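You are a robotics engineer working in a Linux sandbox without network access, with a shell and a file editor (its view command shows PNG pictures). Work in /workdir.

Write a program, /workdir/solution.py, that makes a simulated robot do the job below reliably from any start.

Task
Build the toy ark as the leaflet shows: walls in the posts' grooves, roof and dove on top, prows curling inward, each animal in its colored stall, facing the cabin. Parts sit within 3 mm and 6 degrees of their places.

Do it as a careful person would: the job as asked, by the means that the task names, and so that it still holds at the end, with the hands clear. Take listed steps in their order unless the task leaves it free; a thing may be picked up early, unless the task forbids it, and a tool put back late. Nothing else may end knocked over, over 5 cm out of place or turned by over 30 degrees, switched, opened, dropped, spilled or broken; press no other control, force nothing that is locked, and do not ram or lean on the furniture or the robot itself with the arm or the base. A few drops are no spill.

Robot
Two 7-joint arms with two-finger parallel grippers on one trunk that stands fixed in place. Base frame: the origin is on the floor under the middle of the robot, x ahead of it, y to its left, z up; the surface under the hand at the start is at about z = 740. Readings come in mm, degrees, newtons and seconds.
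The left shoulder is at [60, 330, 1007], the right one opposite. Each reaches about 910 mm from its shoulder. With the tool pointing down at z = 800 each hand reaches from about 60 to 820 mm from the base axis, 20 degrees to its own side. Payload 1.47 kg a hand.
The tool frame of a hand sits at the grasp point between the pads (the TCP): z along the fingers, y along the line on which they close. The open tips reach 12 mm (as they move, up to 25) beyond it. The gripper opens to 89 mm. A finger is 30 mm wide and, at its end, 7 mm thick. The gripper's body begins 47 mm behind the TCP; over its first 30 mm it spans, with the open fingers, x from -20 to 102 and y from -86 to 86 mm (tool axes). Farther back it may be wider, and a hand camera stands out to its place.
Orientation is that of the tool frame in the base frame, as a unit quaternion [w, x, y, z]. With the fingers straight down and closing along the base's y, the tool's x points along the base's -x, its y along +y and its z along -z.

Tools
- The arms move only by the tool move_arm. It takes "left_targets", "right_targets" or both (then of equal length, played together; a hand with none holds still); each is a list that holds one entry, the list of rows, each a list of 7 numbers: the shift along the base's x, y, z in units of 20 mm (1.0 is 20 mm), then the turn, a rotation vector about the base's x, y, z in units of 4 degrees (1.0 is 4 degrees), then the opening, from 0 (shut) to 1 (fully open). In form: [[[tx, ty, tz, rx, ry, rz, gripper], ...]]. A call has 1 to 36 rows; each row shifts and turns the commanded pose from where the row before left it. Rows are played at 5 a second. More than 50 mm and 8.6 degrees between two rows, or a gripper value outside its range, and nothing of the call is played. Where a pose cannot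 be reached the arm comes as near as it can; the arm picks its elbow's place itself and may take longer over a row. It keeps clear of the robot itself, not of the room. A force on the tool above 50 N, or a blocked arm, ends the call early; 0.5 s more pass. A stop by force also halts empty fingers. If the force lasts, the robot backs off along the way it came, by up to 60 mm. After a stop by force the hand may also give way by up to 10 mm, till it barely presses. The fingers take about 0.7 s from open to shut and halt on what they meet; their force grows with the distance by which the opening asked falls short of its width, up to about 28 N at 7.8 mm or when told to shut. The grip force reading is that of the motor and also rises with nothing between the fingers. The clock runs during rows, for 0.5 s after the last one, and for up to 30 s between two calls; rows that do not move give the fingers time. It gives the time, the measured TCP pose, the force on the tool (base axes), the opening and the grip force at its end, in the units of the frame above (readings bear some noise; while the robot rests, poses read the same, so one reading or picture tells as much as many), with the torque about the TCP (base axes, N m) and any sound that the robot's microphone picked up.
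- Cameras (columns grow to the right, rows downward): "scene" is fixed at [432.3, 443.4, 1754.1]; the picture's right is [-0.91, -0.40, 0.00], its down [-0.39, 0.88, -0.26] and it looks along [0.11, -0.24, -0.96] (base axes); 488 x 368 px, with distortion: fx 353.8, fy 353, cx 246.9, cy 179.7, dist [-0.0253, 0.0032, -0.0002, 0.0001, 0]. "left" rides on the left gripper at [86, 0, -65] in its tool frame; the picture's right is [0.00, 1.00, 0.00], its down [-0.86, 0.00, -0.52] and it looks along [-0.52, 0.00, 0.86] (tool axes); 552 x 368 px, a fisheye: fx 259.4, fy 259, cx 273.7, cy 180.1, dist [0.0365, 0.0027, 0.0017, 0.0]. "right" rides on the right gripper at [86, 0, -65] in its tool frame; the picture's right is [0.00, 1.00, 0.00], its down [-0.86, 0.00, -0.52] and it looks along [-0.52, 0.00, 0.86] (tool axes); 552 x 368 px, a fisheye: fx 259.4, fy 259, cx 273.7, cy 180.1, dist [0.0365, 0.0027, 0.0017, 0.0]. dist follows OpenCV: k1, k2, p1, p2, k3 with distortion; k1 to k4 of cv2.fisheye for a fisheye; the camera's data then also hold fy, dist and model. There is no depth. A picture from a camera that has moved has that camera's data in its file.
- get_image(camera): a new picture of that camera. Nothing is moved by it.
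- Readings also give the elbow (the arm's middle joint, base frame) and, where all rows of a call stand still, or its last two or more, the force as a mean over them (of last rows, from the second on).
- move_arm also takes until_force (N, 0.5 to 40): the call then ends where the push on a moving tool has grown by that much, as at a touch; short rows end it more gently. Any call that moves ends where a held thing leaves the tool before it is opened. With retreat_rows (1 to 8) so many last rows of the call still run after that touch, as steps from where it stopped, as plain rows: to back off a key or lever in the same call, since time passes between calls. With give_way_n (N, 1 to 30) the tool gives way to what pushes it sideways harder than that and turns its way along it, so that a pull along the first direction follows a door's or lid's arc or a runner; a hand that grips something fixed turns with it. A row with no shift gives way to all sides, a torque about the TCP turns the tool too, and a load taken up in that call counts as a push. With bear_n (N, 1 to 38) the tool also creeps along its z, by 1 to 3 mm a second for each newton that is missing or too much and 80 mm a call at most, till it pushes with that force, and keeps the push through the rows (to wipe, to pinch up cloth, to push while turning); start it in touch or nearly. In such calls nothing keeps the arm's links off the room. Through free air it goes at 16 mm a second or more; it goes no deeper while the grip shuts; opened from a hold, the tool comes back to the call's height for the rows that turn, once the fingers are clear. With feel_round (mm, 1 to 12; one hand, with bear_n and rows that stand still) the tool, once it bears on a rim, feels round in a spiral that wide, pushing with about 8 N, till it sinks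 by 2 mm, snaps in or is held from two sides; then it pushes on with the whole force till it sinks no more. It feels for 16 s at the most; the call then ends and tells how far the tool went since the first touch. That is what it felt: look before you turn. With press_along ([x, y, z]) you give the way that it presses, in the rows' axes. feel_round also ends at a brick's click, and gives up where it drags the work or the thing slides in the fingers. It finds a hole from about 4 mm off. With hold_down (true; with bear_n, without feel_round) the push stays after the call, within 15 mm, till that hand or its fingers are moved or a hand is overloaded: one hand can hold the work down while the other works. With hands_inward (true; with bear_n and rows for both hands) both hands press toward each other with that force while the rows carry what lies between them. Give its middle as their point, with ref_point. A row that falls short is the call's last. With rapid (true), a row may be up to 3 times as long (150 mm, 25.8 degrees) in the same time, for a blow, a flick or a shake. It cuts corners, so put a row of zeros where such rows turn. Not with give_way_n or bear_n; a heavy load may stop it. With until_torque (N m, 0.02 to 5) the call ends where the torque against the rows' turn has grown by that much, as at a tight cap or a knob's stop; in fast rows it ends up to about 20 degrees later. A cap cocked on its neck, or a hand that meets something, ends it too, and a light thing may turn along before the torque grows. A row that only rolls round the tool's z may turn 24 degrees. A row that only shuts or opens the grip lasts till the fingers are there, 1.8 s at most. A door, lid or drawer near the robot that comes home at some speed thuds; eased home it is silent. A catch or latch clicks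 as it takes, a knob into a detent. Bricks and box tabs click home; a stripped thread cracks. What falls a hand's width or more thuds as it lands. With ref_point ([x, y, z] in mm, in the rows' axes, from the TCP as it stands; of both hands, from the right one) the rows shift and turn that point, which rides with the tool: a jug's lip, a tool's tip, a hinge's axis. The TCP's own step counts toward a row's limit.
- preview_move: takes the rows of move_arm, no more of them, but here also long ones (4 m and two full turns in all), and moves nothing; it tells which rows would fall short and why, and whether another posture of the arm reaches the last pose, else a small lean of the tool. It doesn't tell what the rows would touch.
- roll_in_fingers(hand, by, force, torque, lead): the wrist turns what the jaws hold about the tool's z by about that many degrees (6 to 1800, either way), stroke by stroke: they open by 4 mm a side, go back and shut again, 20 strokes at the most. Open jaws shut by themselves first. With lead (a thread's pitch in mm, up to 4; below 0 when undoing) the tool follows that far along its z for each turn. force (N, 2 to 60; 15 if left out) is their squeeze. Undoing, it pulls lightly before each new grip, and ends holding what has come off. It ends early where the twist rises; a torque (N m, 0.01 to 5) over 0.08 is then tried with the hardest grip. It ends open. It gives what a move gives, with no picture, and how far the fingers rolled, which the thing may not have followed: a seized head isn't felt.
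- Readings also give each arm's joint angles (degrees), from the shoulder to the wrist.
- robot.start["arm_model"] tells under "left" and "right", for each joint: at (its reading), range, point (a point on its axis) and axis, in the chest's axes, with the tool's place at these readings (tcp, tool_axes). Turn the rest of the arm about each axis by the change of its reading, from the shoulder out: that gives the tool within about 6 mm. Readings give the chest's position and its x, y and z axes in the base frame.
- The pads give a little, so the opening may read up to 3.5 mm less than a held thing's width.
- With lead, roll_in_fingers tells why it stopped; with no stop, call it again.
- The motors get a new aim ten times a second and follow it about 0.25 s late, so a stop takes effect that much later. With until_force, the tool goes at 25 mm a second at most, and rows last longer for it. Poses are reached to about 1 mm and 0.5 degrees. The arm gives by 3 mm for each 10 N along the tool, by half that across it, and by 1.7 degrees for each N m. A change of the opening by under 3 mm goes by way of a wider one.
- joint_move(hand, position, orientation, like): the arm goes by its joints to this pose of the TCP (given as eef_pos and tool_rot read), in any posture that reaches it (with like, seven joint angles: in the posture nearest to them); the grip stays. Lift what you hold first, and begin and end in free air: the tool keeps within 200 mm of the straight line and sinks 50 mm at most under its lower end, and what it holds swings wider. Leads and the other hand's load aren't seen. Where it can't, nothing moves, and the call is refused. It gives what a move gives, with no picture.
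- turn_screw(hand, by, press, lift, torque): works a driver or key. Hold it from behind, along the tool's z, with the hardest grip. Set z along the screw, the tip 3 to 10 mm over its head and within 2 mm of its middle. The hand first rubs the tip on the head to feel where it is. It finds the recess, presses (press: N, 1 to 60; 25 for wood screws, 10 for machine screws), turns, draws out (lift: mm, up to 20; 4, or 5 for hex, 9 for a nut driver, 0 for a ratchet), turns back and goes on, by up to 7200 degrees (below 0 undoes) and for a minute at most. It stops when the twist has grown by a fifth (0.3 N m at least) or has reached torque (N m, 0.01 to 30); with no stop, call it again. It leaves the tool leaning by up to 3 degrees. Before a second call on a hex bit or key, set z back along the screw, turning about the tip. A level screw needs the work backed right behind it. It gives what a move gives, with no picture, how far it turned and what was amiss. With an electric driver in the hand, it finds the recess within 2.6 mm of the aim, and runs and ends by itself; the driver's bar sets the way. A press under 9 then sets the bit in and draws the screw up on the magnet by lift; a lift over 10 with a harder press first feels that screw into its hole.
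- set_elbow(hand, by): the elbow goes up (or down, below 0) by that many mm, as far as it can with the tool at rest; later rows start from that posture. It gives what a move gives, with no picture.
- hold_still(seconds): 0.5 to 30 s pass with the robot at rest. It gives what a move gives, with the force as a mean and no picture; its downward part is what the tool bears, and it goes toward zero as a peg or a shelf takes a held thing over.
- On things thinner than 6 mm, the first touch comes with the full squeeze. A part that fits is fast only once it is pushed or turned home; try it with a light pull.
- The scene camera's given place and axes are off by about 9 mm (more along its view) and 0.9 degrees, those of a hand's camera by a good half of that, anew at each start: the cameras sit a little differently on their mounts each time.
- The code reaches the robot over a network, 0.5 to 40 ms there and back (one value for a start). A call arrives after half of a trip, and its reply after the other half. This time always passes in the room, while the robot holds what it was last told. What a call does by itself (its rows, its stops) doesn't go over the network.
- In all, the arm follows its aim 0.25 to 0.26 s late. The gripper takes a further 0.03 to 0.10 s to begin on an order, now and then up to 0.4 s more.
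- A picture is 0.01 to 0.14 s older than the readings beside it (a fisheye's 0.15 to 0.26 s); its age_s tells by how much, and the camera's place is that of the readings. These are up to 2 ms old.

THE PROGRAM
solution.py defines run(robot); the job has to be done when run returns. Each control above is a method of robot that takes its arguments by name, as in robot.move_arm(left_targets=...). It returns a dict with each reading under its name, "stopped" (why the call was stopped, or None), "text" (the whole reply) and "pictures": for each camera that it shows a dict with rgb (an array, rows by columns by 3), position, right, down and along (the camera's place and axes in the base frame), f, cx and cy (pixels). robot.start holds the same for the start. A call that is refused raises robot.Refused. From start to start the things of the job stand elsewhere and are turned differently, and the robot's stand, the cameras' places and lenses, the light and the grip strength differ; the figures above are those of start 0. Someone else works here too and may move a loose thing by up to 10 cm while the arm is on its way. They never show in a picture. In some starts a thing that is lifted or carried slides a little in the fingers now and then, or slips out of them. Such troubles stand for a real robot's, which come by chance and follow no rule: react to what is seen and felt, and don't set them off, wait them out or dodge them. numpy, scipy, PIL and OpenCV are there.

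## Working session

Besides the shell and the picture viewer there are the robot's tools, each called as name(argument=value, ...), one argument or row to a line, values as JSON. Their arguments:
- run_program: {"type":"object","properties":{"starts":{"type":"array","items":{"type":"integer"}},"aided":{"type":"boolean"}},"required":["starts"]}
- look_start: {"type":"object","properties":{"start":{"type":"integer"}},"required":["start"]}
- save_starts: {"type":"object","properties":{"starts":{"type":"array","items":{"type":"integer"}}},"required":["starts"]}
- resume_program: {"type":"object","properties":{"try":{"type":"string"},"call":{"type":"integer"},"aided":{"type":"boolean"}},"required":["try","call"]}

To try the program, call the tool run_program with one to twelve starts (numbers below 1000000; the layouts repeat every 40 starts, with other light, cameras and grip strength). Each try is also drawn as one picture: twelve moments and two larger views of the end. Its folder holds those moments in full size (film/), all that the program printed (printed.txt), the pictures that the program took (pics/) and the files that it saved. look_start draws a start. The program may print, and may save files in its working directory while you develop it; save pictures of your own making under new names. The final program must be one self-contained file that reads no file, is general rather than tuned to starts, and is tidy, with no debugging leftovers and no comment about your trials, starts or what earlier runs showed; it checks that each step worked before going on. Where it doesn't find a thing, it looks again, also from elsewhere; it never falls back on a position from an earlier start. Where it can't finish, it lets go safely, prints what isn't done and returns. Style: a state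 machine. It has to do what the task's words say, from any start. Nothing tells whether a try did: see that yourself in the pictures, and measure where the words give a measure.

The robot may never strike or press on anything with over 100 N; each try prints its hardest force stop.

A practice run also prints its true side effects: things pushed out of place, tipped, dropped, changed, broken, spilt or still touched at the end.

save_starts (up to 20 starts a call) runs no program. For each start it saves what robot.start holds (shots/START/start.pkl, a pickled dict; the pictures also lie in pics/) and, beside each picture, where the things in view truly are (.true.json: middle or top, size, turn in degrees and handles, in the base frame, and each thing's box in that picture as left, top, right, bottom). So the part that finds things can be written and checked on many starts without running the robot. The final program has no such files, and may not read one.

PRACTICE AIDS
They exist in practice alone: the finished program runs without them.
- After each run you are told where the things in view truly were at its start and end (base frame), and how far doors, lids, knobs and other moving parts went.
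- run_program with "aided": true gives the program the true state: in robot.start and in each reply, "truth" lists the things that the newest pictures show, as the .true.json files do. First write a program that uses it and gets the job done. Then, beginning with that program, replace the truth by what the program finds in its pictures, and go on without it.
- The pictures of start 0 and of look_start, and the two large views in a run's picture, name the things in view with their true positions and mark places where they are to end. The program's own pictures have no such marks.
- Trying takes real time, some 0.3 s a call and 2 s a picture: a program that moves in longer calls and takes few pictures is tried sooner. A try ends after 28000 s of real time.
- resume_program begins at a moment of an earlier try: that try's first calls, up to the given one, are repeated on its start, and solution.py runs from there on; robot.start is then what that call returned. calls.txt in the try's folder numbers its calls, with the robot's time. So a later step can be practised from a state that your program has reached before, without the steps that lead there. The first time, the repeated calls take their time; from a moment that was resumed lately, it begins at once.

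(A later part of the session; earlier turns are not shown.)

```bash
cd /workdir && mkdir -p tools view && cat > tools/layouts.py <<'E'
import json,pickle,numpy as np
for s in range(40):
    th={}
    for c in ['scene','left','right']:
        for t in json.load(open(f'shots/{s}/pics/000_{c}.true.json'))['things']:
            th[(t['name'],tuple(t['centre']))]=t
    d=pickle.load(open(f'shots/{s}/start.pkl','rb'))
    print('==',s,d['left_eef_pos'],d['right_eef_pos'],'scene',d['pictures']['scene']['position'],d['pictures']['scene']['f'],d['pictures']['scene']['rgb'].shape, d['pictures']['left']['f'],d['pictures']['left']['rgb'].shape,d['chest position'])
    by={}
    for k,t in th.items(): by.setdefault(t['name'],[]).append('(%d,%d,%d;%d)'%(*t['centre'],t['yaw']))
    print('  ',' | '.join(n.split()[-1] if 'wall' not in n else n.split()[0] for n in []),end='')
    print(' | '.join((n.split()[-1] if 'wall' not in n else n.split()[0])+''.join(v) for n,v in sorted(by.items())))
E
python3 tools/layouts.py
```

```text
== 0 [385.1, 319.0, 1069.0] [382.3, -84.9, 1090.5] scene [ 432.3  443.4 1754.1] 353.8 (368, 488, 3) 259.4 (368, 552, 3) [0.1, -0.0, 1007.1]
   hull(717,163,767;-86) | roof(772,-160,765;130) | prow(487,-199,781;-90)(603,-199,781;-90) | door(675,446,782;0) | end(675,484,782;0)(675,408,782;0) | post(526,426,783;-112)(447,457,783;28)(537,522,783;14)(543,475,783;65) | window(675,522,782;0) | dove(585,21,765;42) | giraffe(577,210,780;-21) | sheep(484,315,759;-165)(479,149,759;159)
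== 1 [401.0, 230.8, 1075.7] [427.9, -176.8, 1052.7] scene [ 404.3 -300.7 1748.5] 345.6 (368, 488, 3) 259.4 (368, 552, 3) [0.1, 0.1, 1007.0]
   hull(681,-45,767;-78) | roof(803,-363,765;-8) | prow(487,-399,781;-90)(603,-399,781;-90) | door(675,246,782;0) | end(675,284,782;0)(675,208,782;0) | post(440,218,783;-85)(478,286,783;2)(480,228,783;-21)(535,271,783;84) | window(675,322,782;0) | dove(546,-297,765;-7) | giraffe(531,-238,780;159) | sheep(463,172,759;23)(494,-181,759;-90)
== 2 [478.6, 274.0, 1021.7] [373.5, -117.6, 1081.7] scene [ 389.9 -343.5 1779.7] 356.2 (368, 488, 3) 259.4 (368, 552, 3) [-0.0, 0.1, 1007.0]
   hull(699,-13,767;-87) | roof(735,-331,765;157) | prow(487,-349,781;-90)(603,-349,781;-90) | door(675,296,782;0) | end(675,334,782;0)(675,258,782;0) | post(482,364,783;-91)(531,233,783;14)(569,378,783;14)(475,323,783;65) | window(675,372,782;0) | dove(523,-398,765;162) | giraffe(527,284,780;-107) | sheep(567,174,759;-167)(566,-276,759;55)
== 3 [363.2, 146.5, 1108.3] [436.6, -153.3, 1033.5] scene [ 396.9 -112.3 1790.1] 472.2 (368, 488, 3) 259.4 (368, 552, 3) [-0.0, 0.0, 1007.0]
   hull(727,-78,767;-90) | roof(765,-381,765;-79) | prow(537,-399,781;-90)(653,-399,781;-90) | door(725,246,782;0) | end(725,284,782;0)(725,208,782;0) | post(541,204,783;-92)(482,251,783;14)(552,321,783;-16)(565,141,783;115) | window(725,322,782;0) | dove(638,-337,765;62) | giraffe(853,-6,780;112) | sheep(581,-229,759;-161)(580,-64,759;100)
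== 4 [437.0, 152.4, 1012.7] [398.6, -235.1, 1090.1] scene [ 377.7 -413.9 1834.2] 310.0 (368, 488, 3) 259.4 (368, 552, 3) [-0.1, 0.3, 1007.0]
   hull(717,-65,767;-90) | roof(843,-400,765;32) | prow(487,-399,781;-90)(603,-399,781;-90) | door(675,246,782;0) | end(675,284,782;0)(675,208,782;0) | post(523,222,783;-82)(475,242,783;-4)(541,304,783;-2)(549,143,783;103) | window(675,322,782;0) | dove(504,-461,765;98) | giraffe(453,-83,780;-94) | sheep(582,-51,759;-140)(628,-340,759;9)
== 5 [402.3, 229.4, 1047.2] [382.9, -81.7, 1064.2] scene [ 436.7  303.5 1765.9] 371.4 (368, 488, 3) 259.4 (368, 552, 3) [0.1, -0.1, 1006.9]
   hull(679,11,767;-90) | roof(764,-330,765;42) | prow(487,-349,781;-90)(603,-349,781;-90) | door(675,296,782;0) | end(675,334,782;0)(675,258,782;0) | post(443,365,783;-83)(474,253,783;-4)(558,258,783;-31)(565,327,783;61) | window(675,372,782;0) | dove(521,-287,765;-17) | giraffe(777,-29,780;86) | sheep(504,66,759;-60)(457,-136,759;176)
== 6 [474.4, 422.7, 1047.7] [460.7, -44.0, 1026.0] scene [ 448.5 -137.7 1741.8] 349.9 (368, 488, 3) 259.4 (368, 552, 3) [0.1, 0.0, 1007.0]
   hull(664,149,767;-91) | roof(747,-138,765;7) | prow(487,-199,781;-90)(603,-199,781;-90) | door(675,446,782;0) | end(675,484,782;0)(675,408,782;0) | post(542,420,783;-95)(476,471,783;-18)(531,540,783;-7)(551,462,783;92) | window(675,522,782;0) | dove(432,51,765;-54) | giraffe(788,50,780;-48) | sheep(460,284,759;153)(486,-61,759;76)
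== 7 [421.1, 192.0, 1039.1] [351.9, -171.5, 1109.1] scene [ 359.  -344.5 1765.2] 355.8 (368, 488, 3) 259.4 (368, 552, 3) [-0.0, 0.0, 1006.8]
   hull(694,-44,767;-91) | roof(831,-393,765;105) | prow(487,-399,781;-90)(603,-399,781;-90) | door(675,246,782;0) | end(675,284,782;0)(675,208,782;0) | post(456,323,783;-114)(467,238,783;-13)(548,304,783;-16)(546,221,783;81) | window(675,322,782;0) | dove(694,-336,765;66) | giraffe(603,237,780;-91) | sheep(523,-262,759;9)(478,-64,759;-178)
== 8 [435.3, 157.6, 1030.1] [410.3, -213.8, 1066.8] scene [ 405.9    5.  1823.1] 332.5 (368, 488, 3) 259.4 (368, 552, 3) [-0.0, -0.0, 1007.0]
   hull(717,-4,767;-91) | roof(809,-321,765;-97) | prow(537,-349,781;-90)(653,-349,781;-90) | door(725,296,782;0) | end(725,334,782;0)(725,258,782;0) | post(530,354,783;-80)(571,235,783;16)(619,384,783;-31)(547,278,783;106) | window(725,372,782;0) | dove(534,-280,765;-27) | giraffe(837,-50,780;159) | sheep(535,88,759;-59)(530,-186,759;79)
== 9 [366.2, 138.9, 1094.2] [418.0, -198.4, 1071.6] scene [ 382.2  136.2 1882.9] 463.6 (368, 488, 3) 259.4 (368, 552, 3) [0.1, -0.1, 1007.1]
   hull(683,46,767;-88) | roof(873,-230,765;-53) | prow(487,-299,781;-90)(603,-299,781;-90) | door(675,346,782;0) | end(675,384,782;0)(675,308,782;0) | post(575,360,783;-110)(459,316,783;-19)(465,403,783;-6)(495,254,783;78) | window(675,422,782;0) | dove(530,-356,765;20) | giraffe(543,-226,780;-102) | sheep(538,437,759;-151)(481,-209,759;74)
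== 10 [402.9, 227.5, 1093.9] [435.7, -156.1, 1002.9] scene [ 407.  -146.  1807.4] 388.1 (368, 488, 3) 259.4 (368, 552, 3) [0.1, -0.0, 1006.9]
   hull(675,-50,767;-90) | roof(812,-353,765;59) | prow(487,-399,781;-90)(603,-399,781;-90) | door(675,246,782;0) | end(675,284,782;0)(675,208,782;0) | post(462,320,783;-96)(572,237,783;-18)(578,317,783;-20)(471,187,783;120) | window(675,322,782;0) | dove(492,-223,765;6) | giraffe(515,-120,780;57) | sheep(539,-46,759;-133)(561,70,759;64)
== 11 [364.5, 142.7, 1101.1] [367.1, -136.6, 1086.4] scene [ 496.6  512.4 1704.6] 390.5 (368, 488, 3) 259.4 (368, 552, 3) [0.2, -0.2, 1007.0]
   hull(727,22,767;-90) | roof(927,-332,765;-33) | prow(537,-349,781;-90)(653,-349,781;-90) | door(725,296,782;0) | end(725,334,782;0)(725,258,782;0) | post(512,370,783;-111)(620,312,783;6)(633,374,783;0)(580,340,783;61) | window(725,372,782;0) | dove(587,-159,765;-140) | giraffe(627,-92,780;82) | sheep(517,-118,759;9)(850,-23,759;-83)
== 12 [434.0, 297.5, 1041.5] [456.4, -77.8, 1041.1] scene [ 266.4  302.1 2148.2] 448.7 (368, 488, 3) 259.4 (368, 552, 3) [0.0, 0.0, 1007.1]
   hull(717,140,767;-89) | roof(707,-191,765;-81) | prow(487,-199,781;-90)(603,-199,781;-90) | door(675,446,782;0) | end(675,484,782;0)(675,408,782;0) | post(447,413,783;-54)(570,491,783;-19)(486,518,783;-7)(529,516,783;87) | window(675,522,782;0) | dove(820,-175,765;-45) | giraffe(594,-50,780;14) | sheep(454,183,759;-82)(543,-125,759;93)
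== 13 [358.6, 348.6, 1109.3] [459.7, -53.3, 1022.2] scene [ 369.6  307.3 1793.9] 350.9 (368, 488, 3) 259.4 (368, 552, 3) [-0.0, -0.1, 1007.0]
   hull(675,150,767;-90) | roof(750,-226,765;-1) | prow(487,-199,781;-90)(603,-199,781;-90) | door(675,446,782;0) | end(675,484,782;0)(675,408,782;0) | post(429,467,783;-87)(549,336,783;-16)(510,542,783;-9)(549,468,783;60) | window(675,522,782;0) | dove(522,-91,765;-31) | giraffe(621,-91,780;-138) | sheep(563,391,759;-15)(467,31,759;30)
== 14 [307.4, 645.0, 1110.2] [380.7, -92.3, 1078.3] scene [ 360.9   46.3 1957.1] 488.8 (368, 488, 3) 259.4 (368, 552, 3) [-0.0, 0.0, 1007.2]
   hull(722,69,767;-83) | roof(868,-278,765;-50) | prow(537,-299,781;-90)(653,-299,781;-90) | door(725,346,782;0) | end(725,384,782;0)(725,308,782;0) | post(542,409,783;-84)(582,291,783;14)(632,426,783;2)(615,353,783;56) | window(725,422,782;0) | dove(531,-168,765;30) | giraffe(517,-101,780;16) | sheep(535,182,759;-89)(568,-222,759;-2)
== 15 [362.3, 288.4, 1092.3] [459.6, -53.6, 1027.3] scene [ 395.7  322.  1810.5] 321.6 (368, 488, 3) 259.4 (368, 552, 3) [0.0, 0.1, 1006.9]
   hull(715,157,767;-94) | roof(759,-216,765;0) | prow(487,-199,781;-90)(603,-199,781;-90) | door(675,446,782;0) | end(675,484,782;0)(675,408,782;0) | post(484,407,783;-125)(476,468,783;-9)(536,428,783;0)(525,507,783;105) | window(675,522,782;0) | dove(429,81,765;-87) | giraffe(498,277,780;23) | sheep(573,503,759;118)(452,-48,759;1)
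== 16 [409.9, 214.6, 1061.9] [378.9, -99.8, 1106.1] scene [ 147.9  385.8 2113. ] 488.8 (368, 488, 3) 259.4 (368, 552, 3) [-0.1, -0.0, 1006.9]
   hull(661,136,767;-92) | roof(794,-200,765;-33) | prow(487,-199,781;-90)(603,-199,781;-90) | door(675,446,782;0) | end(675,484,782;0)(675,408,782;0) | post(474,550,783;-89)(430,333,783;-11)(536,519,783;-24)(456,404,783;53) | window(675,522,782;0) | dove(640,-256,765;-93) | giraffe(438,-124,780;-125) | sheep(449,273,759;-72)(579,-153,759;-110)
== 17 [356.0, 599.5, 1096.8] [423.4, -187.2, 1073.1] scene [ 245.4  459.6 2219.1] 488.8 (368, 488, 3) 259.4 (368, 552, 3) [-0.2, -0.0, 1007.0]
   hull(766,-13,767;-94) | roof(874,-356,765;-77) | prow(537,-349,781;-90)(653,-349,781;-90) | door(725,296,782;0) | end(725,334,782;0)(725,258,782;0) | post(480,313,783;-78)(515,202,783;4)(520,365,783;-14)(587,257,783;64) | window(725,372,782;0) | dove(513,-190,765;-109) | giraffe(643,287,780;-120) | sheep(572,-35,759;-114)(614,197,759;-4)
== 18 [431.5, 242.0, 1045.4] [383.5, -79.7, 1070.1] scene [ 378.9 -157.8 1802.3] 345.1 (368, 488, 3) 259.4 (368, 552, 3) [0.1, -0.1, 1006.9]
   hull(666,55,767;-86) | roof(752,-257,765;-24) | prow(487,-249,781;-90)(603,-249,781;-90) | door(675,396,782;0) | end(675,434,782;0)(675,358,782;0) | post(533,372,783;-84)(436,283,783;5)(461,402,783;32)(515,416,783;95) | window(675,472,782;0) | dove(482,-292,765;-175) | giraffe(513,122,780;112) | sheep(587,313,759;143)(448,120,759;50)
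== 19 [356.9, 161.2, 1098.9] [430.9, -168.7, 1001.6] scene [ 447.1 -254.4 1767.6] 355.5 (368, 488, 3) 259.4 (368, 552, 3) [0.1, -0.0, 1006.9]
   hull(676,-28,767;-98) | roof(755,-324,765;-169) | prow(487,-349,781;-90)(603,-349,781;-90) | door(675,296,782;0) | end(675,334,782;0)(675,258,782;0) | post(453,275,783;-121)(510,280,783;-2)(460,383,783;-32)(576,337,783;102) | window(675,372,782;0) | dove(524,-223,765;165) | giraffe(602,253,780;94) | sheep(487,33,759;98)(445,-210,759;-128)
== 20 [404.0, 225.8, 1037.8] [378.9, -99.1, 1069.2] scene [ 413.5  472.4 1819.5] 334.9 (368, 488, 3) 259.4 (368, 552, 3) [0.2, 0.1, 1007.0]
   hull(722,169,767;-90) | roof(783,-146,765;-113) | prow(537,-199,781;-90)(653,-199,781;-90) | door(725,446,782;0) | end(725,484,782;0)(725,408,782;0) | post(478,546,783;-90)(628,470,783;9)(501,482,783;34)(619,360,783;118) | window(725,522,782;0) | dove(501,-266,765;-175) | giraffe(534,423,780;71) | sheep(500,360,759;-9)(536,-131,759;-166)
== 21 [421.9, 190.0, 1019.0] [433.9, -160.8, 1029.3] scene [ 443.   318.8 1775.7] 347.2 (368, 488, 3) 259.4 (368, 552, 3) [-0.1, -0.1, 1006.9]
   hull(711,33,767;-86) | roof(787,-275,765;178) | prow(487,-299,781;-90)(603,-299,781;-90) | door(675,346,782;0) | end(675,384,782;0)(675,308,782;0) | post(481,413,783;-116)(547,232,783;11)(525,446,783;-25)(505,293,783;115) | window(675,422,782;0) | dove(636,-238,765;-5) | giraffe(542,-52,780;20) | sheep(550,114,759;-77)(524,-368,759;-178)
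== 22 [382.4, 85.2, 1094.0] [445.0, -283.3, 1018.2] scene [ 343.5 -302.1 1798.5] 353.0 (368, 488, 3) 259.4 (368, 552, 3) [-0.1, 0.0, 1007.0]
   hull(743,-29,767;76) | roof(881,-385,765;173) | prow(537,-399,781;-90)(653,-399,781;-90) | door(725,246,782;0) | end(725,284,782;0)(725,208,782;0) | post(622,239,783;-102)(491,280,783;22)(632,304,783;2)(560,290,783;91) | window(725,322,782;0) | dove(584,-447,746;-58) | giraffe(520,26,780;84) | sheep(556,142,759;-124)(515,-104,759;108)
== 23 [370.4, 127.5, 1082.0] [432.8, -164.3, 1024.3] scene [ 389.4  -53.7 1828.7] 363.5 (368, 488, 3) 259.4 (368, 552, 3) [-0.1, 0.2, 1007.0]
   hull(681,-28,767;-92) | roof(750,-406,765;11) | prow(487,-399,781;-90)(603,-399,781;-90) | door(675,246,782;0) | end(675,284,782;0)(675,208,782;0) | post(466,337,783;-74)(549,203,783;8)(576,272,783;7)(491,283,783;66) | window(675,322,782;0) | dove(456,-247,765;114) | giraffe(448,225,780;-167) | sheep(450,136,759;101)(544,-271,759;141)
== 24 [372.1, 122.1, 1105.9] [406.8, -220.6, 1053.8] scene [ 383.2  147.5 1748.1] 414.0 (368, 488, 3) 259.4 (368, 552, 3) [-0.1, -0.1, 1006.9]
   hull(716,-37,767;-87) | roof(748,-328,765;-170) | prow(487,-399,781;-90)(603,-399,781;-90) | door(675,246,782;0) | end(675,284,782;0)(675,208,782;0) | post(508,228,783;-94)(578,215,783;-10)(454,319,783;-21)(572,171,783;87) | window(675,322,782;0) | dove(569,-273,765;-99) | giraffe(432,125,780;-90) | sheep(506,-124,759;-71)(460,-179,759;7)
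== 25 [424.4, 184.5, 1017.4] [367.6, -134.9, 1099.5] scene [ 427.8 -124.6 1814.2] 318.7 (368, 488, 3) 259.4 (368, 552, 3) [-0.1, 0.2, 1007.0]
   hull(707,-33,767;-93) | roof(705,-362,765;111) | prow(487,-399,781;-90)(603,-399,781;-90) | door(675,246,782;0) | end(675,284,782;0)(675,208,782;0) | post(442,209,783;-63)(443,275,783;21)(524,305,783;-18)(520,266,783;98) | window(675,322,782;0) | dove(601,-356,765;105) | giraffe(535,-8,780;-126) | sheep(529,149,759;115)(545,-243,759;-3)
== 26 [385.4, 256.3, 1094.4] [429.8, -172.6, 1047.0] scene [ 392.4 -219.3 1815.3] 369.7 (368, 488, 3) 259.4 (368, 552, 3) [-0.1, 0.0, 1007.1]
   hull(684,38,767;84) | roof(831,-304,765;-74) | prow(487,-299,781;-90)(603,-299,781;-90) | door(675,346,782;0) | end(675,384,782;0)(675,308,782;0) | post(578,398,783;-63)(478,391,783;-7)(568,444,783;5)(464,282,783;65) | window(675,422,782;0) | dove(551,-101,765;-53) | giraffe(540,-43,780;123) | sheep(804,315,759;-145)(476,-367,759;-57)
== 27 [445.9, 123.5, 1058.1] [412.8, -209.5, 1050.1] scene [ 170.7  265.8 2140.4] 488.8 (368, 488, 3) 259.4 (368, 552, 3) [0.2, -0.1, 1006.8]
   hull(688,2,767;-86) | roof(762,-305,765;19) | prow(487,-349,781;-90)(603,-349,781;-90) | door(675,296,782;0) | end(675,334,782;0)(675,258,782;0) | post(572,282,783;-93)(444,227,783;7)(439,348,783;-12)(527,367,783;61) | window(675,372,782;0) | dove(635,-248,765;161) | giraffe(518,317,780;15) | sheep(446,4,759;-68)(433,-216,759;77)
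== 28 [455.5, 226.1, 1079.0] [416.8, -201.0, 1018.7] scene [ 214.2  403.7 2113.5] 488.8 (368, 488, 3) 259.4 (368, 552, 3) [0.0, -0.1, 1006.9]
   hull(676,-6,767;89) | roof(695,-292,765;90) | prow(487,-299,781;-90)(603,-299,781;-90) | door(675,346,782;0) | end(675,384,782;0)(675,308,782;0) | post(473,444,783;-112)(567,325,783;-27)(538,424,783;20)(463,288,783;99) | window(675,422,782;0) | dove(473,-366,765;-147) | giraffe(476,12,780;-4) | sheep(547,145,759;94)(562,-81,759;167)
== 29 [389.8, 249.4, 1068.5] [380.7, -92.1, 1061.9] scene [ 408.1  408.1 1760.7] 366.4 (368, 488, 3) 259.4 (368, 552, 3) [-0.1, -0.0, 1006.9]
   hull(690,71,767;-90) | roof(794,-250,765;167) | prow(487,-249,781;-90)(603,-249,781;-90) | door(675,396,782;0) | end(675,434,782;0)(675,358,782;0) | post(438,489,783;-76)(576,477,783;-6)(477,405,783;12)(565,346,783;80) | window(675,472,782;0) | dove(581,-130,765;30) | giraffe(563,400,780;115) | sheep(550,269,759;79)(545,-307,759;151)
== 30 [432.2, 331.0, 1062.0] [390.2, -32.4, 1050.5] scene [ 422.4 -158.9 1855.7] 273.7 (368, 488, 3) 259.4 (368, 552, 3) [0.0, -0.1, 1007.0]
   hull(677,98,767;78) | roof(743,-226,765;29) | prow(487,-249,781;-90)(603,-249,781;-90) | door(675,396,782;0) | end(675,434,782;0)(675,358,782;0) | post(570,399,783;-90)(440,352,783;-28)(482,475,783;35)(563,477,783;99) | window(675,472,782;0) | dove(515,-312,765;-65) | giraffe(471,-160,780;-3) | sheep(796,376,759;-159)(442,291,759;65)
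== 31 [433.2, 163.1, 1040.1] [399.7, -233.6, 1109.7] scene [ 379.3  194.2 1819.6] 342.8 (368, 488, 3) 259.4 (368, 552, 3) [-0.1, -0.1, 1007.1]
   hull(716,14,767;-95) | roof(735,-341,765;-166) | prow(487,-349,781;-90)(603,-349,781;-90) | door(675,296,782;0) | end(675,334,782;0)(675,258,782;0) | post(457,399,783;-90)(512,267,783;16)(495,363,783;23)(525,201,783;76) | window(675,372,782;0) | dove(569,-379,765;-114) | giraffe(582,149,780;61) | sheep(512,140,759;112)(852,-209,759;-165)
== 32 [434.3, 159.8, 1045.1] [441.2, -140.0, 1027.9] scene [ 308.7  294.  1825.4] 370.7 (368, 488, 3) 259.4 (368, 552, 3) [0.2, -0.0, 1007.0]
   hull(690,42,767;-87) | roof(517,-154,765;72) | prow(487,-299,781;-90)(603,-299,781;-90) | door(675,346,782;0) | end(675,384,782;0)(675,308,782;0) | post(453,311,783;-67)(505,251,783;18)(452,440,783;27)(538,334,783;116) | window(675,422,782;0) | dove(632,-220,765;113) | giraffe(563,178,780;-116) | sheep(772,422,759;145)(559,-347,759;44)
== 33 [390.7, 248.2, 1108.8] [386.5, -62.0, 1096.9] scene [ 286.2 -332.1 2110.3] 488.8 (368, 488, 3) 259.4 (368, 552, 3) [0.1, -0.1, 1007.0]
   hull(704,44,767;-88) | roof(785,-284,765;56) | prow(487,-299,781;-90)(603,-299,781;-90) | door(675,346,782;0) | end(675,384,782;0)(675,308,782;0) | post(457,406,783;-91)(569,316,783;2)(477,355,783;40)(479,267,783;84) | window(675,422,782;0) | dove(659,-309,765;52) | giraffe(520,-39,780;-9) | sheep(527,187,759;-108)(608,-182,759;1)
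== 34 [377.3, 268.1, 1109.3] [433.2, -162.1, 1027.3] scene [ 391.  -121.5 1811.3] 304.2 (368, 488, 3) 259.4 (368, 552, 3) [0.0, 0.2, 1006.9]
   hull(673,45,767;-90) | roof(715,-292,765;-107) | prow(487,-299,781;-90)(603,-299,781;-90) | door(675,346,782;0) | end(675,384,782;0)(675,308,782;0) | post(487,312,783;-123)(572,342,783;35)(564,422,783;-3)(516,391,783;97) | window(675,422,782;0) | dove(544,-144,765;-66) | giraffe(555,-222,780;117) | sheep(518,84,759;11)(785,-139,759;67)
== 35 [449.0, 212.7, 1035.4] [426.4, -179.5, 1010.1] scene [ 165.9 -250.4 2089.7] 488.8 (368, 488, 3) 259.4 (368, 552, 3) [-0.1, 0.0, 1006.8]
   hull(664,-46,767;-91) | roof(783,-343,765;-32) | prow(487,-399,781;-90)(603,-399,781;-90) | door(675,246,782;0) | end(675,284,782;0)(675,208,782;0) | post(492,336,783;-86)(471,246,783;26)(544,303,783;-12)(544,259,783;81) | window(675,322,782;0) | dove(507,-283,765;74) | giraffe(457,77,780;-171) | sheep(488,157,759;-12)(442,-411,759;166)
== 36 [417.7, 199.6, 1059.6] [416.0, -202.6, 1037.7] scene [ 248.8 -241.9 2138.6] 488.8 (368, 488, 3) 259.4 (368, 552, 3) [-0.2, 0.2, 1006.8]
   hull(703,-38,767;91) | roof(851,-344,765;-1) | prow(487,-349,781;-90)(603,-349,781;-90) | door(675,296,782;0) | end(675,334,782;0)(675,258,782;0) | post(571,255,783;-79)(436,334,783;-20)(570,377,783;-27)(458,260,783;113) | window(675,372,782;0) | dove(547,-128,765;-74) | giraffe(583,158,780;-96) | sheep(481,-16,759;20)(707,-284,759;18)
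== 37 [404.6, 224.7, 1084.2] [448.1, -116.0, 1019.9] scene [ 427.8  214.7 1790.2] 394.1 (368, 488, 3) 259.4 (368, 552, 3) [-0.1, -0.1, 1006.9]
   hull(692,16,767;-93) | roof(774,-320,765;-151) | prow(487,-349,781;-90)(603,-349,781;-90) | door(675,296,782;0) | end(675,334,782;0)(675,258,782;0) | post(481,358,783;-82)(558,248,783;18)(542,370,783;1)(546,295,783;99) | window(675,372,782;0) | dove(443,-227,765;162) | giraffe(484,93,780;-131) | sheep(520,-108,759;119)(505,-210,759;23)
== 38 [451.8, 284.9, 1008.4] [512.7, -98.6, 1031.7] scene [ 203.6 -605.9 1384.6] 422.7 (368, 488, 3) 259.4 (368, 552, 3) [0.2, 0.0, 1006.9]
   hull(678,44,767;-90) | roof(726,-258,765;127) | prow(487,-299,781;-90)(603,-299,781;-90) | door(675,346,782;0) | end(675,384,782;0)(675,308,782;0) | post(479,423,783;-64)(583,278,783;18)(473,337,783;-23)(523,237,783;52) | window(675,422,782;0) | dove(606,-343,765;-165) | giraffe(549,-65,780;12) | sheep(532,376,759;164)(520,90,759;103)
== 39 [433.1, 162.7, 1006.0] [360.5, -153.2, 1102.1] scene [ 426.8   94.  1847.1] 289.7 (368, 488, 3) 259.4 (368, 552, 3) [0.0, -0.1, 1007.0]
   hull(666,-55,767;-91) | roof(811,-342,765;-168) | prow(487,-399,781;-90)(603,-399,781;-90) | door(675,246,782;0) | end(675,284,782;0)(675,208,782;0) | post(572,234,783;-97)(506,137,783;17)(496,197,783;-5)(471,288,783;95) | window(675,322,782;0) | dove(447,-382,765;30) | giraffe(793,-23,780;15) | sheep(778,65,759;136)(620,-342,759;-177)
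```

```bash
cd /workdir && cat > tools/up.py <<'E'
import sys,cv2
# up.py in out scale [x0 y0 x1 y1]
im=cv2.imread(sys.argv[1]); s=float(sys.argv[3])
if len(sys.argv)>4:
    x0,y0,x1,y1=map(int,sys.argv[4:8]); im=im[y0:y1,x0:x1]
cv2.imwrite(sys.argv[2],cv2.resize(im,None,fx=s,fy=s,interpolation=cv2.INTER_CUBIC))
E
python3 tools/up.py shots/0/pics/000_scene.png view/a.png 3; python3 tools/up.py shots/38/pics/000_scene.png view/b.png 3; python3 tools/up.py shots/22/pics/000_right.png view/c.png 2.5
```

```text
(no output)
```

View /workdir/view/a.png

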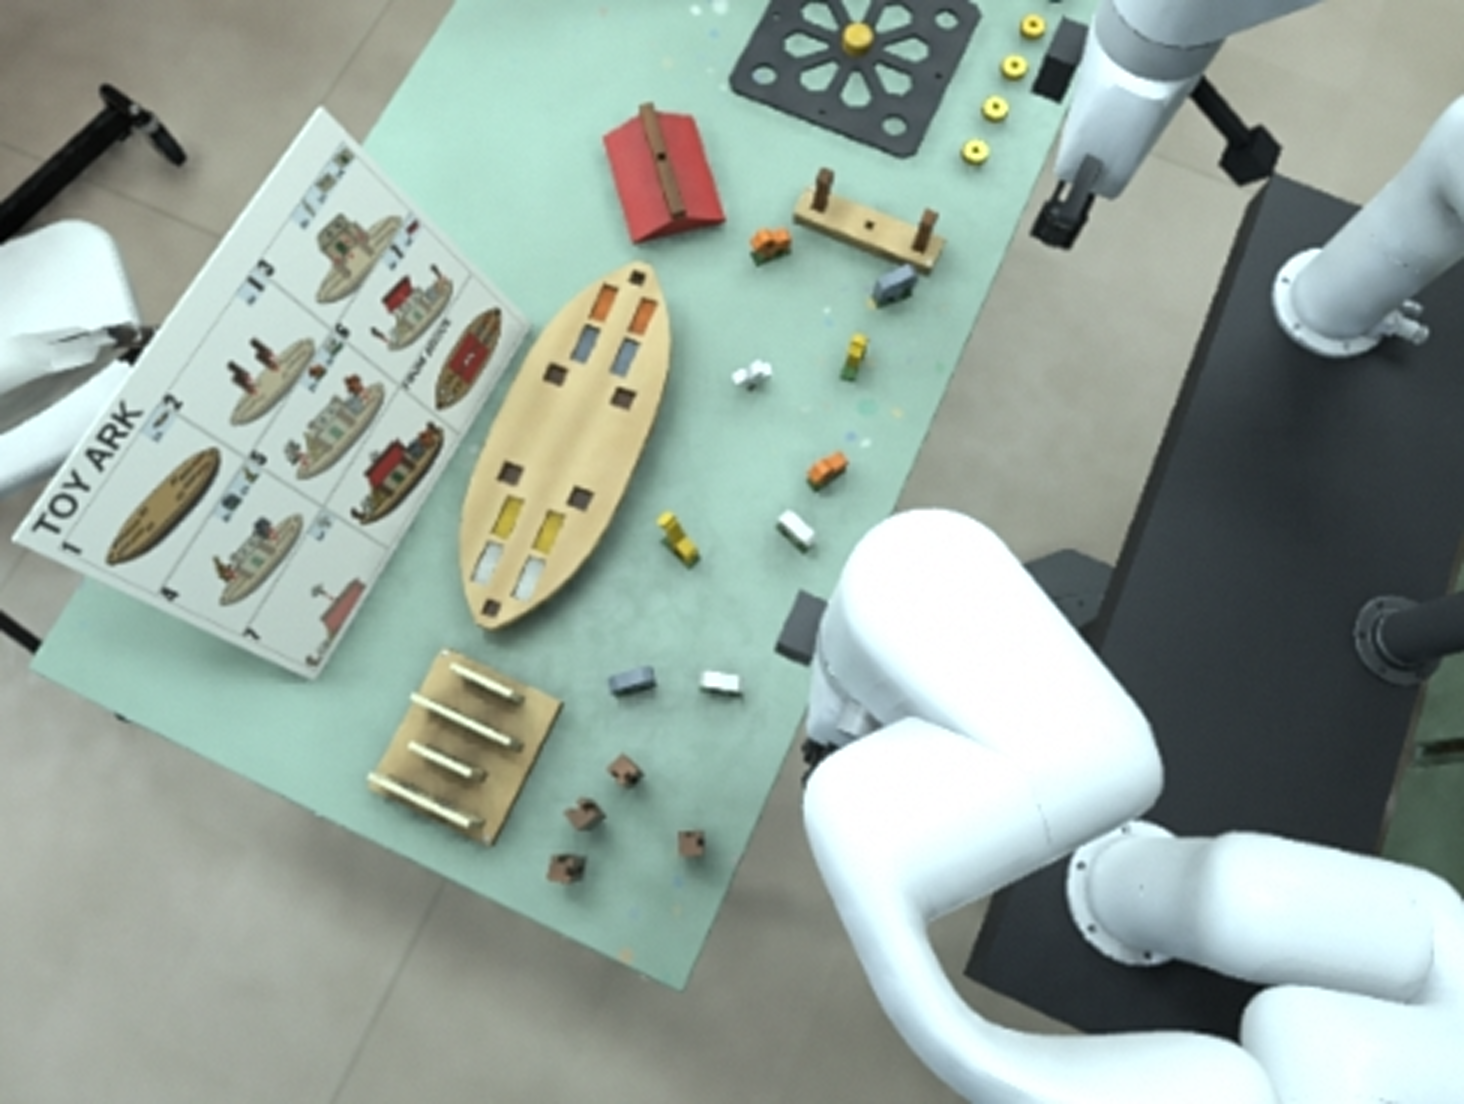

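View /workdir/view/b.png

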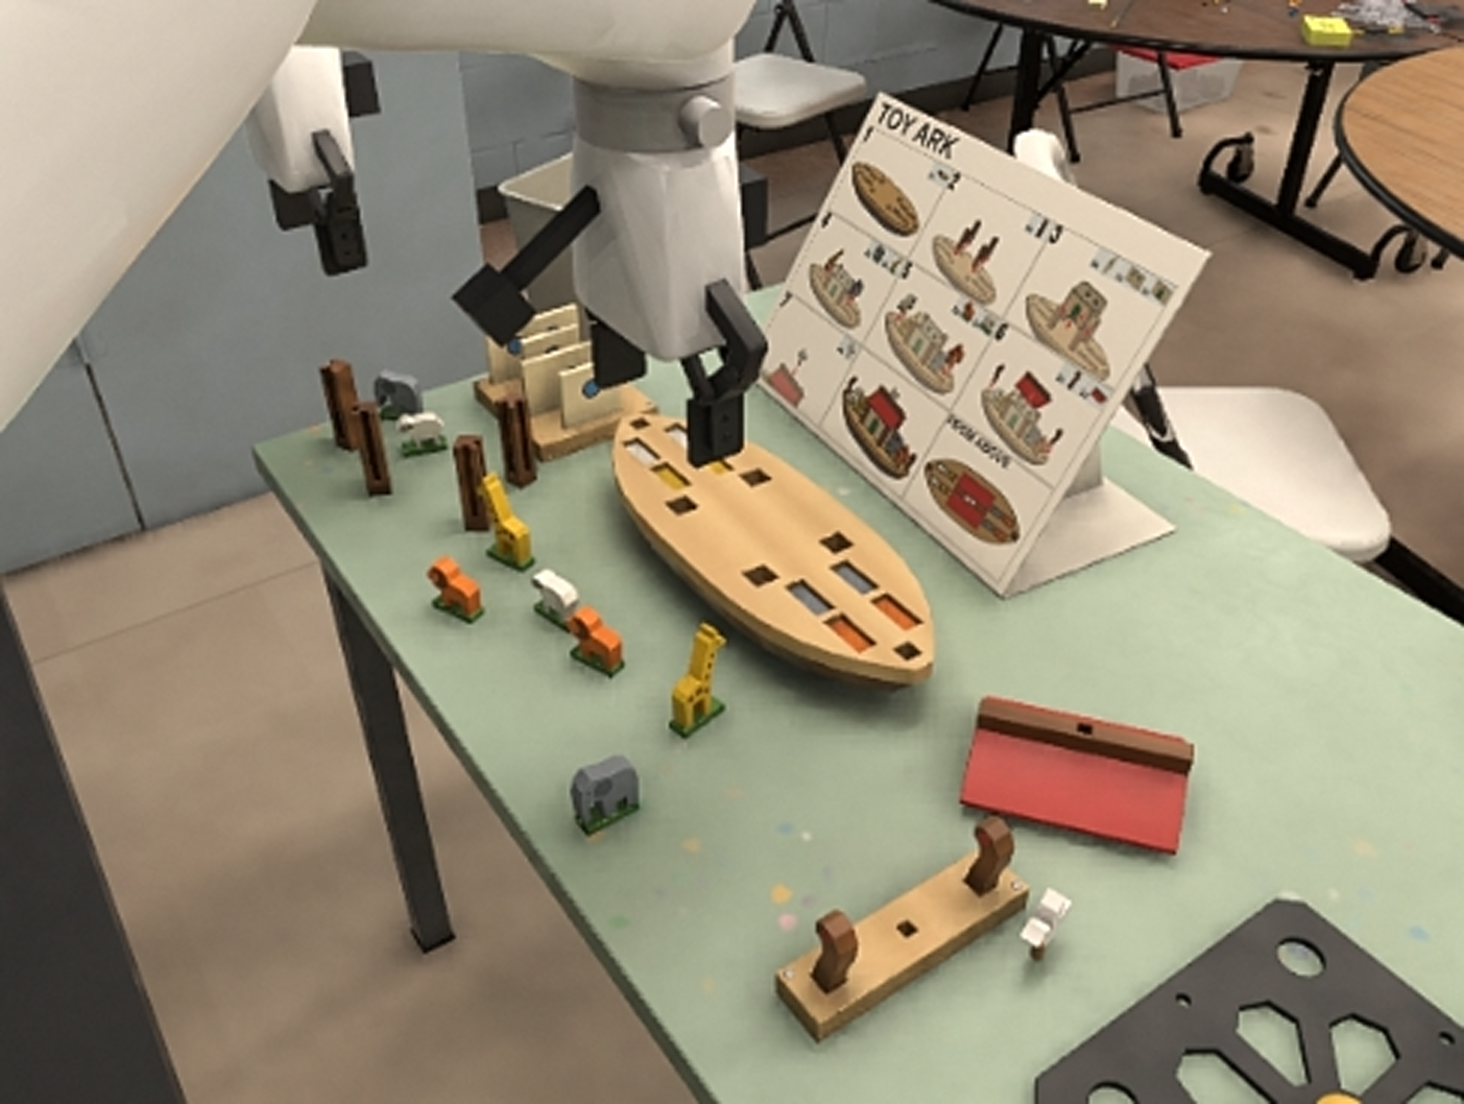

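View /workdir/view/c.png

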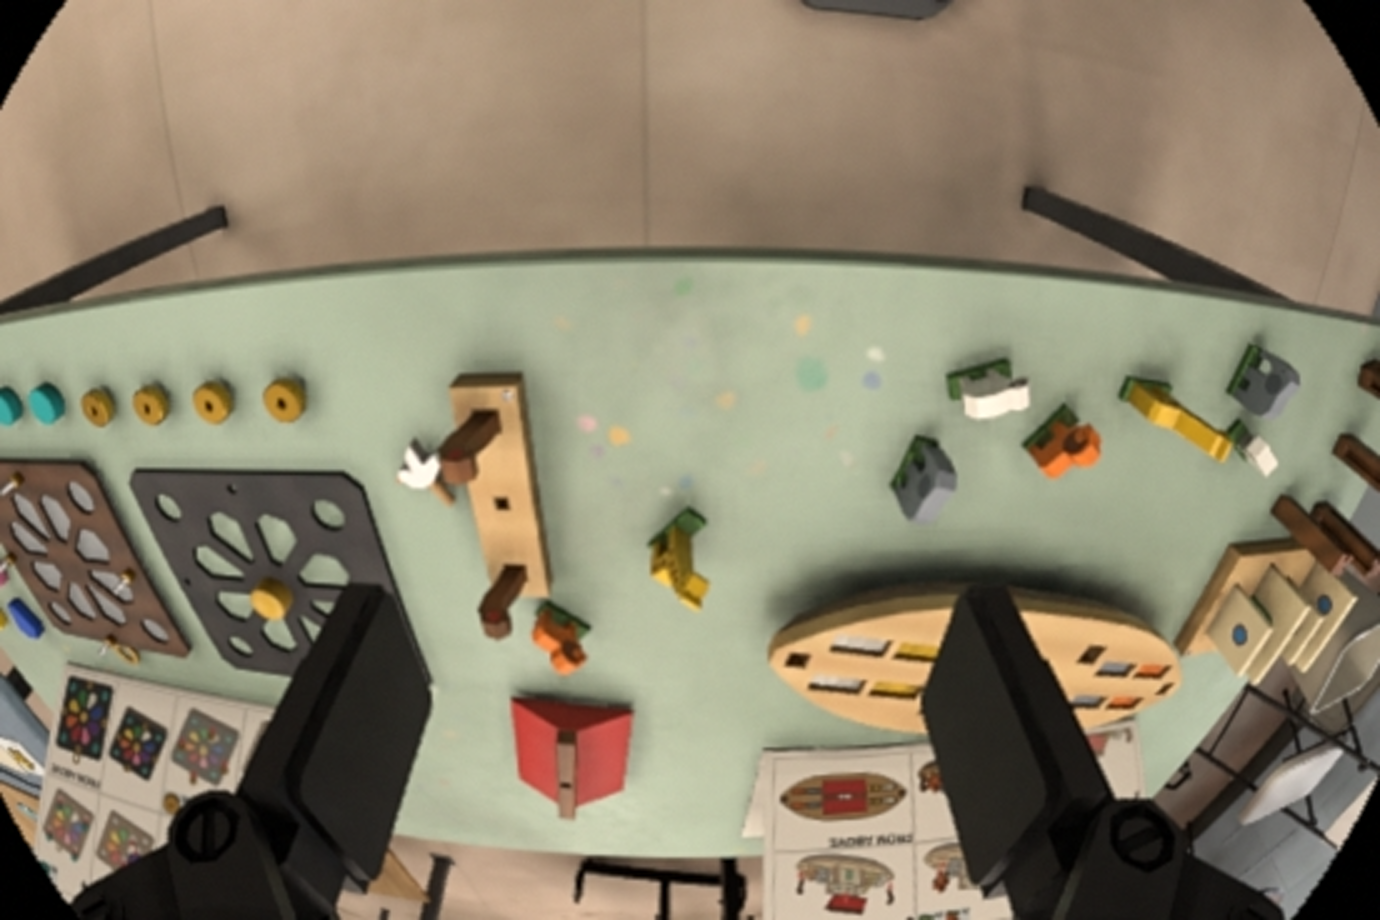

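```bash
cd /workdir && mkdir -p dev && cat > dev/base.py <<'E'
import numpy as np, cv2, os, sys, time, pickle
from scipy.spatial.transform import Rotation as Rot
np.set_printoptions(precision=2, suppress=True, linewidth=160)
CAM_P=np.array([86.,0,-65]); 
CAM_R=np.array([[0,1,0],[-0.8558,0,-0.5174],[-0.5174,0,0.8558]]).T
def q2R(q): return Rot.from_quat([q[1],q[2],q[3],q[0]]).as_matrix()
def down(yaw):
    return Rot.from_euler('z',yaw,degrees=True).as_matrix()@np.diag([-1.,1,-1])
class Arm:
    def __init__(s,robot,side):
        s.r=robot; s.side=side; s.g=1.0; s.take(robot.start); s.cp=s.p.copy(); s.cR=s.R.copy()
    def take(s,o):
        s.o=o; s.p=np.array(o[s.side+'_eef_pos'],float); s.R=q2R(o[s.side+'_tool_rot'])
    def rows(s,p,R,g=None,step=40,rstep=8):
        g=s.g if g is None else g
        d=np.array(p,float)-s.cp; w=Rot.from_matrix(R@s.cR.T).as_rotvec(degrees=True)
        n=int(max(1,np.ceil(np.linalg.norm(d)/step),np.ceil(np.linalg.norm(w)/rstep)))
        return [[*map(float,d/n/20),*map(float,w/n/4),float(g)] for _ in range(n)]
    def go(s,p,R,g=None,step=40,rstep=8,**kw):
        rows=s.rows(p,R,g,step,rstep)
        if g is not None: s.g=g
        for i in range(0,len(rows),36):
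            o=s.r.move_arm(**{s.side+'_targets':[rows[i:i+36]]},**kw)
        s.cp=np.array(p,float); s.cR=R; s.take(o)
        print(s.side,'go',np.array(p),'err',s.p-s.cp,Rot.from_matrix(s.R@R.T).as_rotvec(degrees=True),o['stopped'],'t',o['clock'],o[s.side+'_joint angles'])
        return o
    def cam_to(s,c,target,up):
        z=np.array(target,float)-c; z/=np.linalg.norm(z)
        x=np.cross(z,up); x/=np.linalg.norm(x); y=np.cross(z,x)
        R=np.column_stack([x,y,z])@CAM_R.T
        return s.go(np.array(c,float)-R@CAM_P,R)
    def pic(s):
        return s.r.get_image(camera=s.side)
E
cat > dev/e1.py <<'E'
def run(robot):
    print(os.getcwd(), os.listdir('.'), sys.argv, [m for m in dir(robot) if not m.startswith('_')])
    L=Arm(robot,'left')
    up=np.array([-1.,0,0])
    o=L.cam_to([640,200,1130],[880,200,850],up)
    print(o['text']); print(o.keys(), o['pictures'].keys())
    t=time.time(); o=L.pic(); print(time.time()-t, o['text'], o.keys()); print(o.get('truth'))
    for y in (320,200,80):
        L.cam_to([700,y,1020],[880,y,850],up); L.pic()
E
cat dev/base.py dev/e1.py > solution.py; python3 - <<'E'
import pickle,numpy as np,cv2
d=pickle.load(open('/workdir/shots/0/start.pkl','rb'));p=d['pictures']['scene']
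def ray(u,v):
    x=(u-p['cx'])/p['f'];y=(v-p['cy'])/p['fy'];return x*p['right']+y*p['down']+p['along']
for u,v,z in [(530/3,325/3,745),(315/3,680/3,745),(320/3,105/3,1000),(12/3,540/3,1000),(320/3,105/3,950),(12/3,540/3,950),(685/3,990/3,740),(35/3,670/3,740)]:
    r=ray(u,v);print(p['position']+r*(z-p['position'][2])/r[2])
E
```

```text
[838.57781959  67.75841865 745.        ]
[857.76130215 482.16638272 745.        ]
[ 985.96286144   53.77374385 1000.        ]
[1006.10854979  472.43756078 1000.        ]
[1022.67303658   27.9398852   950.        ]
[1044.15446875  474.36287312  950.        ]
[421.46079803 590.10101752 740.        ]
[1110.07476099  582.42086146  740.        ]
```

```bash
cd /workdir && cat > dev/e1.py <<'E'
def run(robot):
    print(os.getcwd(), os.listdir('.'), sys.argv, [m for m in dir(robot) if not m.startswith('_')])
    L=Arm(robot,'left')
    up=np.array([-1.,0,0])
    o=L.cam_to([680,270,1130],[920,270,870],up)
    print(o['text']); print(o.keys(), o['pictures'].keys())
    t=time.time(); o=L.pic(); print(time.time()-t, o['text'], o.keys()); print(o.get('truth'))
    for y in (400,270,140):
        L.cam_to([770,y,1060],[940,y,920],up); L.pic()
    for y in (140,270,400):
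        L.cam_to([730,y,960],[880,y,830],up); L.pic()
E
cat dev/base.py dev/e1.py > solution.py
```

```text
(no output)
```

run_program(
  starts=[0],
  aided=true,
)

```text
start 0: the program ran to its end; ended at 10 s after 14 calls; force stops 0; side effects: none; picture: runs/004_start0/film.png
truly, at the start (base frame, mm): ark hull middle [717.0, 163.0, 767.0], turned -86.0 degrees; grooved post middle [526.0, 426.0, 783.0], turned -112.0 degrees; grooved post middle [447.0, 457.0, 783.0], turned 28.0 degrees; grooved post middle [537.0, 522.0, 783.0], turned 14.0 degrees; grooved post middle [543.0, 475.0, 783.0], turned 65.0 degrees; door wall middle [675.0, 446.0, 782.0], turned 0.0 degrees; window wall middle [675.0, 522.0, 782.0], turned 0.0 degrees; end wall middle [675.0, 484.0, 782.0], turned 0.0 degrees; end wall middle [675.0, 408.0, 782.0], turned 0.0 degrees; ark roof middle [772.0, -160.0, 765.0], turned 130.0 degrees; curled prow middle [487.0, -199.0, 781.0], turned -90.0 degrees; curled prow middle [603.0, -199.0, 781.0], turned -90.0 degrees; wooden dove middle [585.0, 21.0, 765.0], turned 42.0 degrees; wooden sheep middle [484.0, 315.0, 759.0], turned -165.0 degrees; wooden sheep middle [479.0, 149.0, 759.0], turned 159.0 degrees; wooden giraffe middle [577.0, 210.0, 780.0], turned -21.0 degrees
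truly, at the end (base frame, mm): ark hull middle [717.0, 163.0, 767.0], turned -86.0 degrees; grooved post middle [526.0, 426.0, 783.0], turned -112.0 degrees; grooved post middle [447.0, 457.0, 783.0], turned 28.0 degrees; grooved post middle [537.0, 522.0, 783.0], turned 14.0 degrees; grooved post middle [543.0, 475.0, 783.0], turned 65.0 degrees; door wall middle [675.0, 446.0, 782.0], turned 0.0 degrees; window wall middle [675.0, 522.0, 782.0], turned 0.0 degrees; end wall middle [675.0, 484.0, 782.0], turned 0.0 degrees; end wall middle [675.0, 408.0, 782.0], turned 0.0 degrees; ark roof middle [772.0, -160.0, 765.0], turned 130.0 degrees; curled prow middle [487.0, -199.0, 781.0], turned -90.0 degrees; curled prow middle [603.0, -199.0, 781.0], turned -90.0 degrees; wooden dove middle [585.0, 21.0, 765.0], turned 42.0 degrees; wooden sheep middle [484.0, 315.0, 759.0], turned -165.0 degrees; wooden sheep middle [479.0, 149.0, 759.0], turned 159.0 degrees; wooden giraffe middle [577.0, 210.0, 780.0], turned -21.0 degrees
ost', 'centre': [543.0, 475.0, 783.0], 'size': [20.0, 20.0, 86.0], 'yaw': 65.0, 'tilt': 0, 'foot_top_z': [740.0, 826.0]}, {'name': 'door wall', 'centre': [675.0, 446.0, 782.0], 'size': [98.0, 6.0, 71.0], 'yaw': 0.0, 'tilt': 0, 'foot_top_z': [746.0, 817.0]}, {'name': 'window wall', 'centre': [675.0, 522.0, 782.0], 'size': [98.0, 6.0, 71.0], 'yaw': 0.0, 'tilt': 0, 'foot_top_z': [746.0, 817.0]}, {'name': 'end wall', 'centre': [675.0, 484.0, 782.0], 'size': [60.0, 6.0, 71.0], 'yaw': 0.0, 'tilt': 0, 'foot_top_z': [746.0, 817.0]}, {'name': 'end wall', 'centre': [675.0, 408.0, 782.0], 'size': [60.0, 6.0, 71.0], 'yaw': 0.0, 'tilt': 0, 'foot_top_z': [746.0, 817.0]}, {'name': 'ark roof', 'centre': [772.0, -160.0, 765.0], 'size': [138.0, 104.0, 50.0], 'yaw':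 130.0, 'tilt': 0, 'foot_top_z': [740.0, 790.0]}, {'name': 'curled prow', 'centre': [487.0, -199.0, 781.0], 'size': [22.0, 14.0, 69.0], 'yaw': -90.0, 'tilt': 0, 'foot_top_z': [746.0, 815.0]}, {'name': 'curled prow', 'centre': [603.0, -199.0, 781.0], 'size': [22.0, 14.0, 69.0], 'yaw': -90.0, 'tilt': 0, 'foot_top_z': [746.0, 815.0]}, {'name': 'wooden dove', 'centre': [585.0, 21.0, 765.0], 'size': [39.0, 12.0, 50.0], 'yaw': 42.0, 'tilt': 0, 'foot_top_z': [740.0, 790.0]}, {'name': 'wooden sheep', 'centre': [484.0, 315.0, 759.0], 'size': [42.0, 16.0, 38.0], 'yaw': -165.0, 'tilt': 0, 'foot_top_z': [740.0, 778.0]}, {'name': 'wooden sheep', 'centre': [479.0, 149.0, 759.0], 'size': [42.0, 16.0, 38.0], 'yaw': 159.0, 'tilt': 0, 'foot_top_z': [740.0, 778.0]}, {'name': 'wooden giraffe', 'centre': [577.0, 210.0, 780.0], 'size': [42.0, 16.0, 80.0], 'yaw': -21.0, 'tilt': 0, 'foot_top_z': [740.0, 820.0]}]
left go [ 872.7  400.  1027.2] err [-104.4 -106.    44.8] [-0.21  6.51 -0.15] None t 3.9 [172.2, -58.9, -116.5, 22.0, -57.1, 97.0, -167.8]
left go [ 872.7  270.  1027.2] err [-106.2  -18.2   42.5] [-0.11  6.16 -0.02] None t 4.9 [175.2, -58.2, -118.8, 23.8, -55.5, 95.8, -163.7]
left go [ 872.7  140.  1027.2] err [-108.5   90.6   42.9] [-0.13  5.93  0.09] None t 5.7 [176.4, -57.9, -118.6, 24.9, -55.9, 95.4, -161.4]
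left go [831.84 140.   924.63] err [-107.94   91.3    44.67] [-0.21  5.76 -0.15] None t 6.9 [146.0, -57.0, -101.9, 73.7, -62.2, 79.3, -143.4]
left go [831.84 270.   924.63] err [-105.24   89.     42.97] [-0.42  5.87 -0.3 ] None t 8.2 [132.8, -58.3, -99.7, 75.3, -61.7, 78.6, -154.6]
left go [831.84 400.   924.63] err [-107.14   88.5    42.97] [-0.42  5.88 -0.3 ] None t 9.6 [125.4, -61.1, -99.8, 68.6, -61.7, 80.4, -168.0]
```

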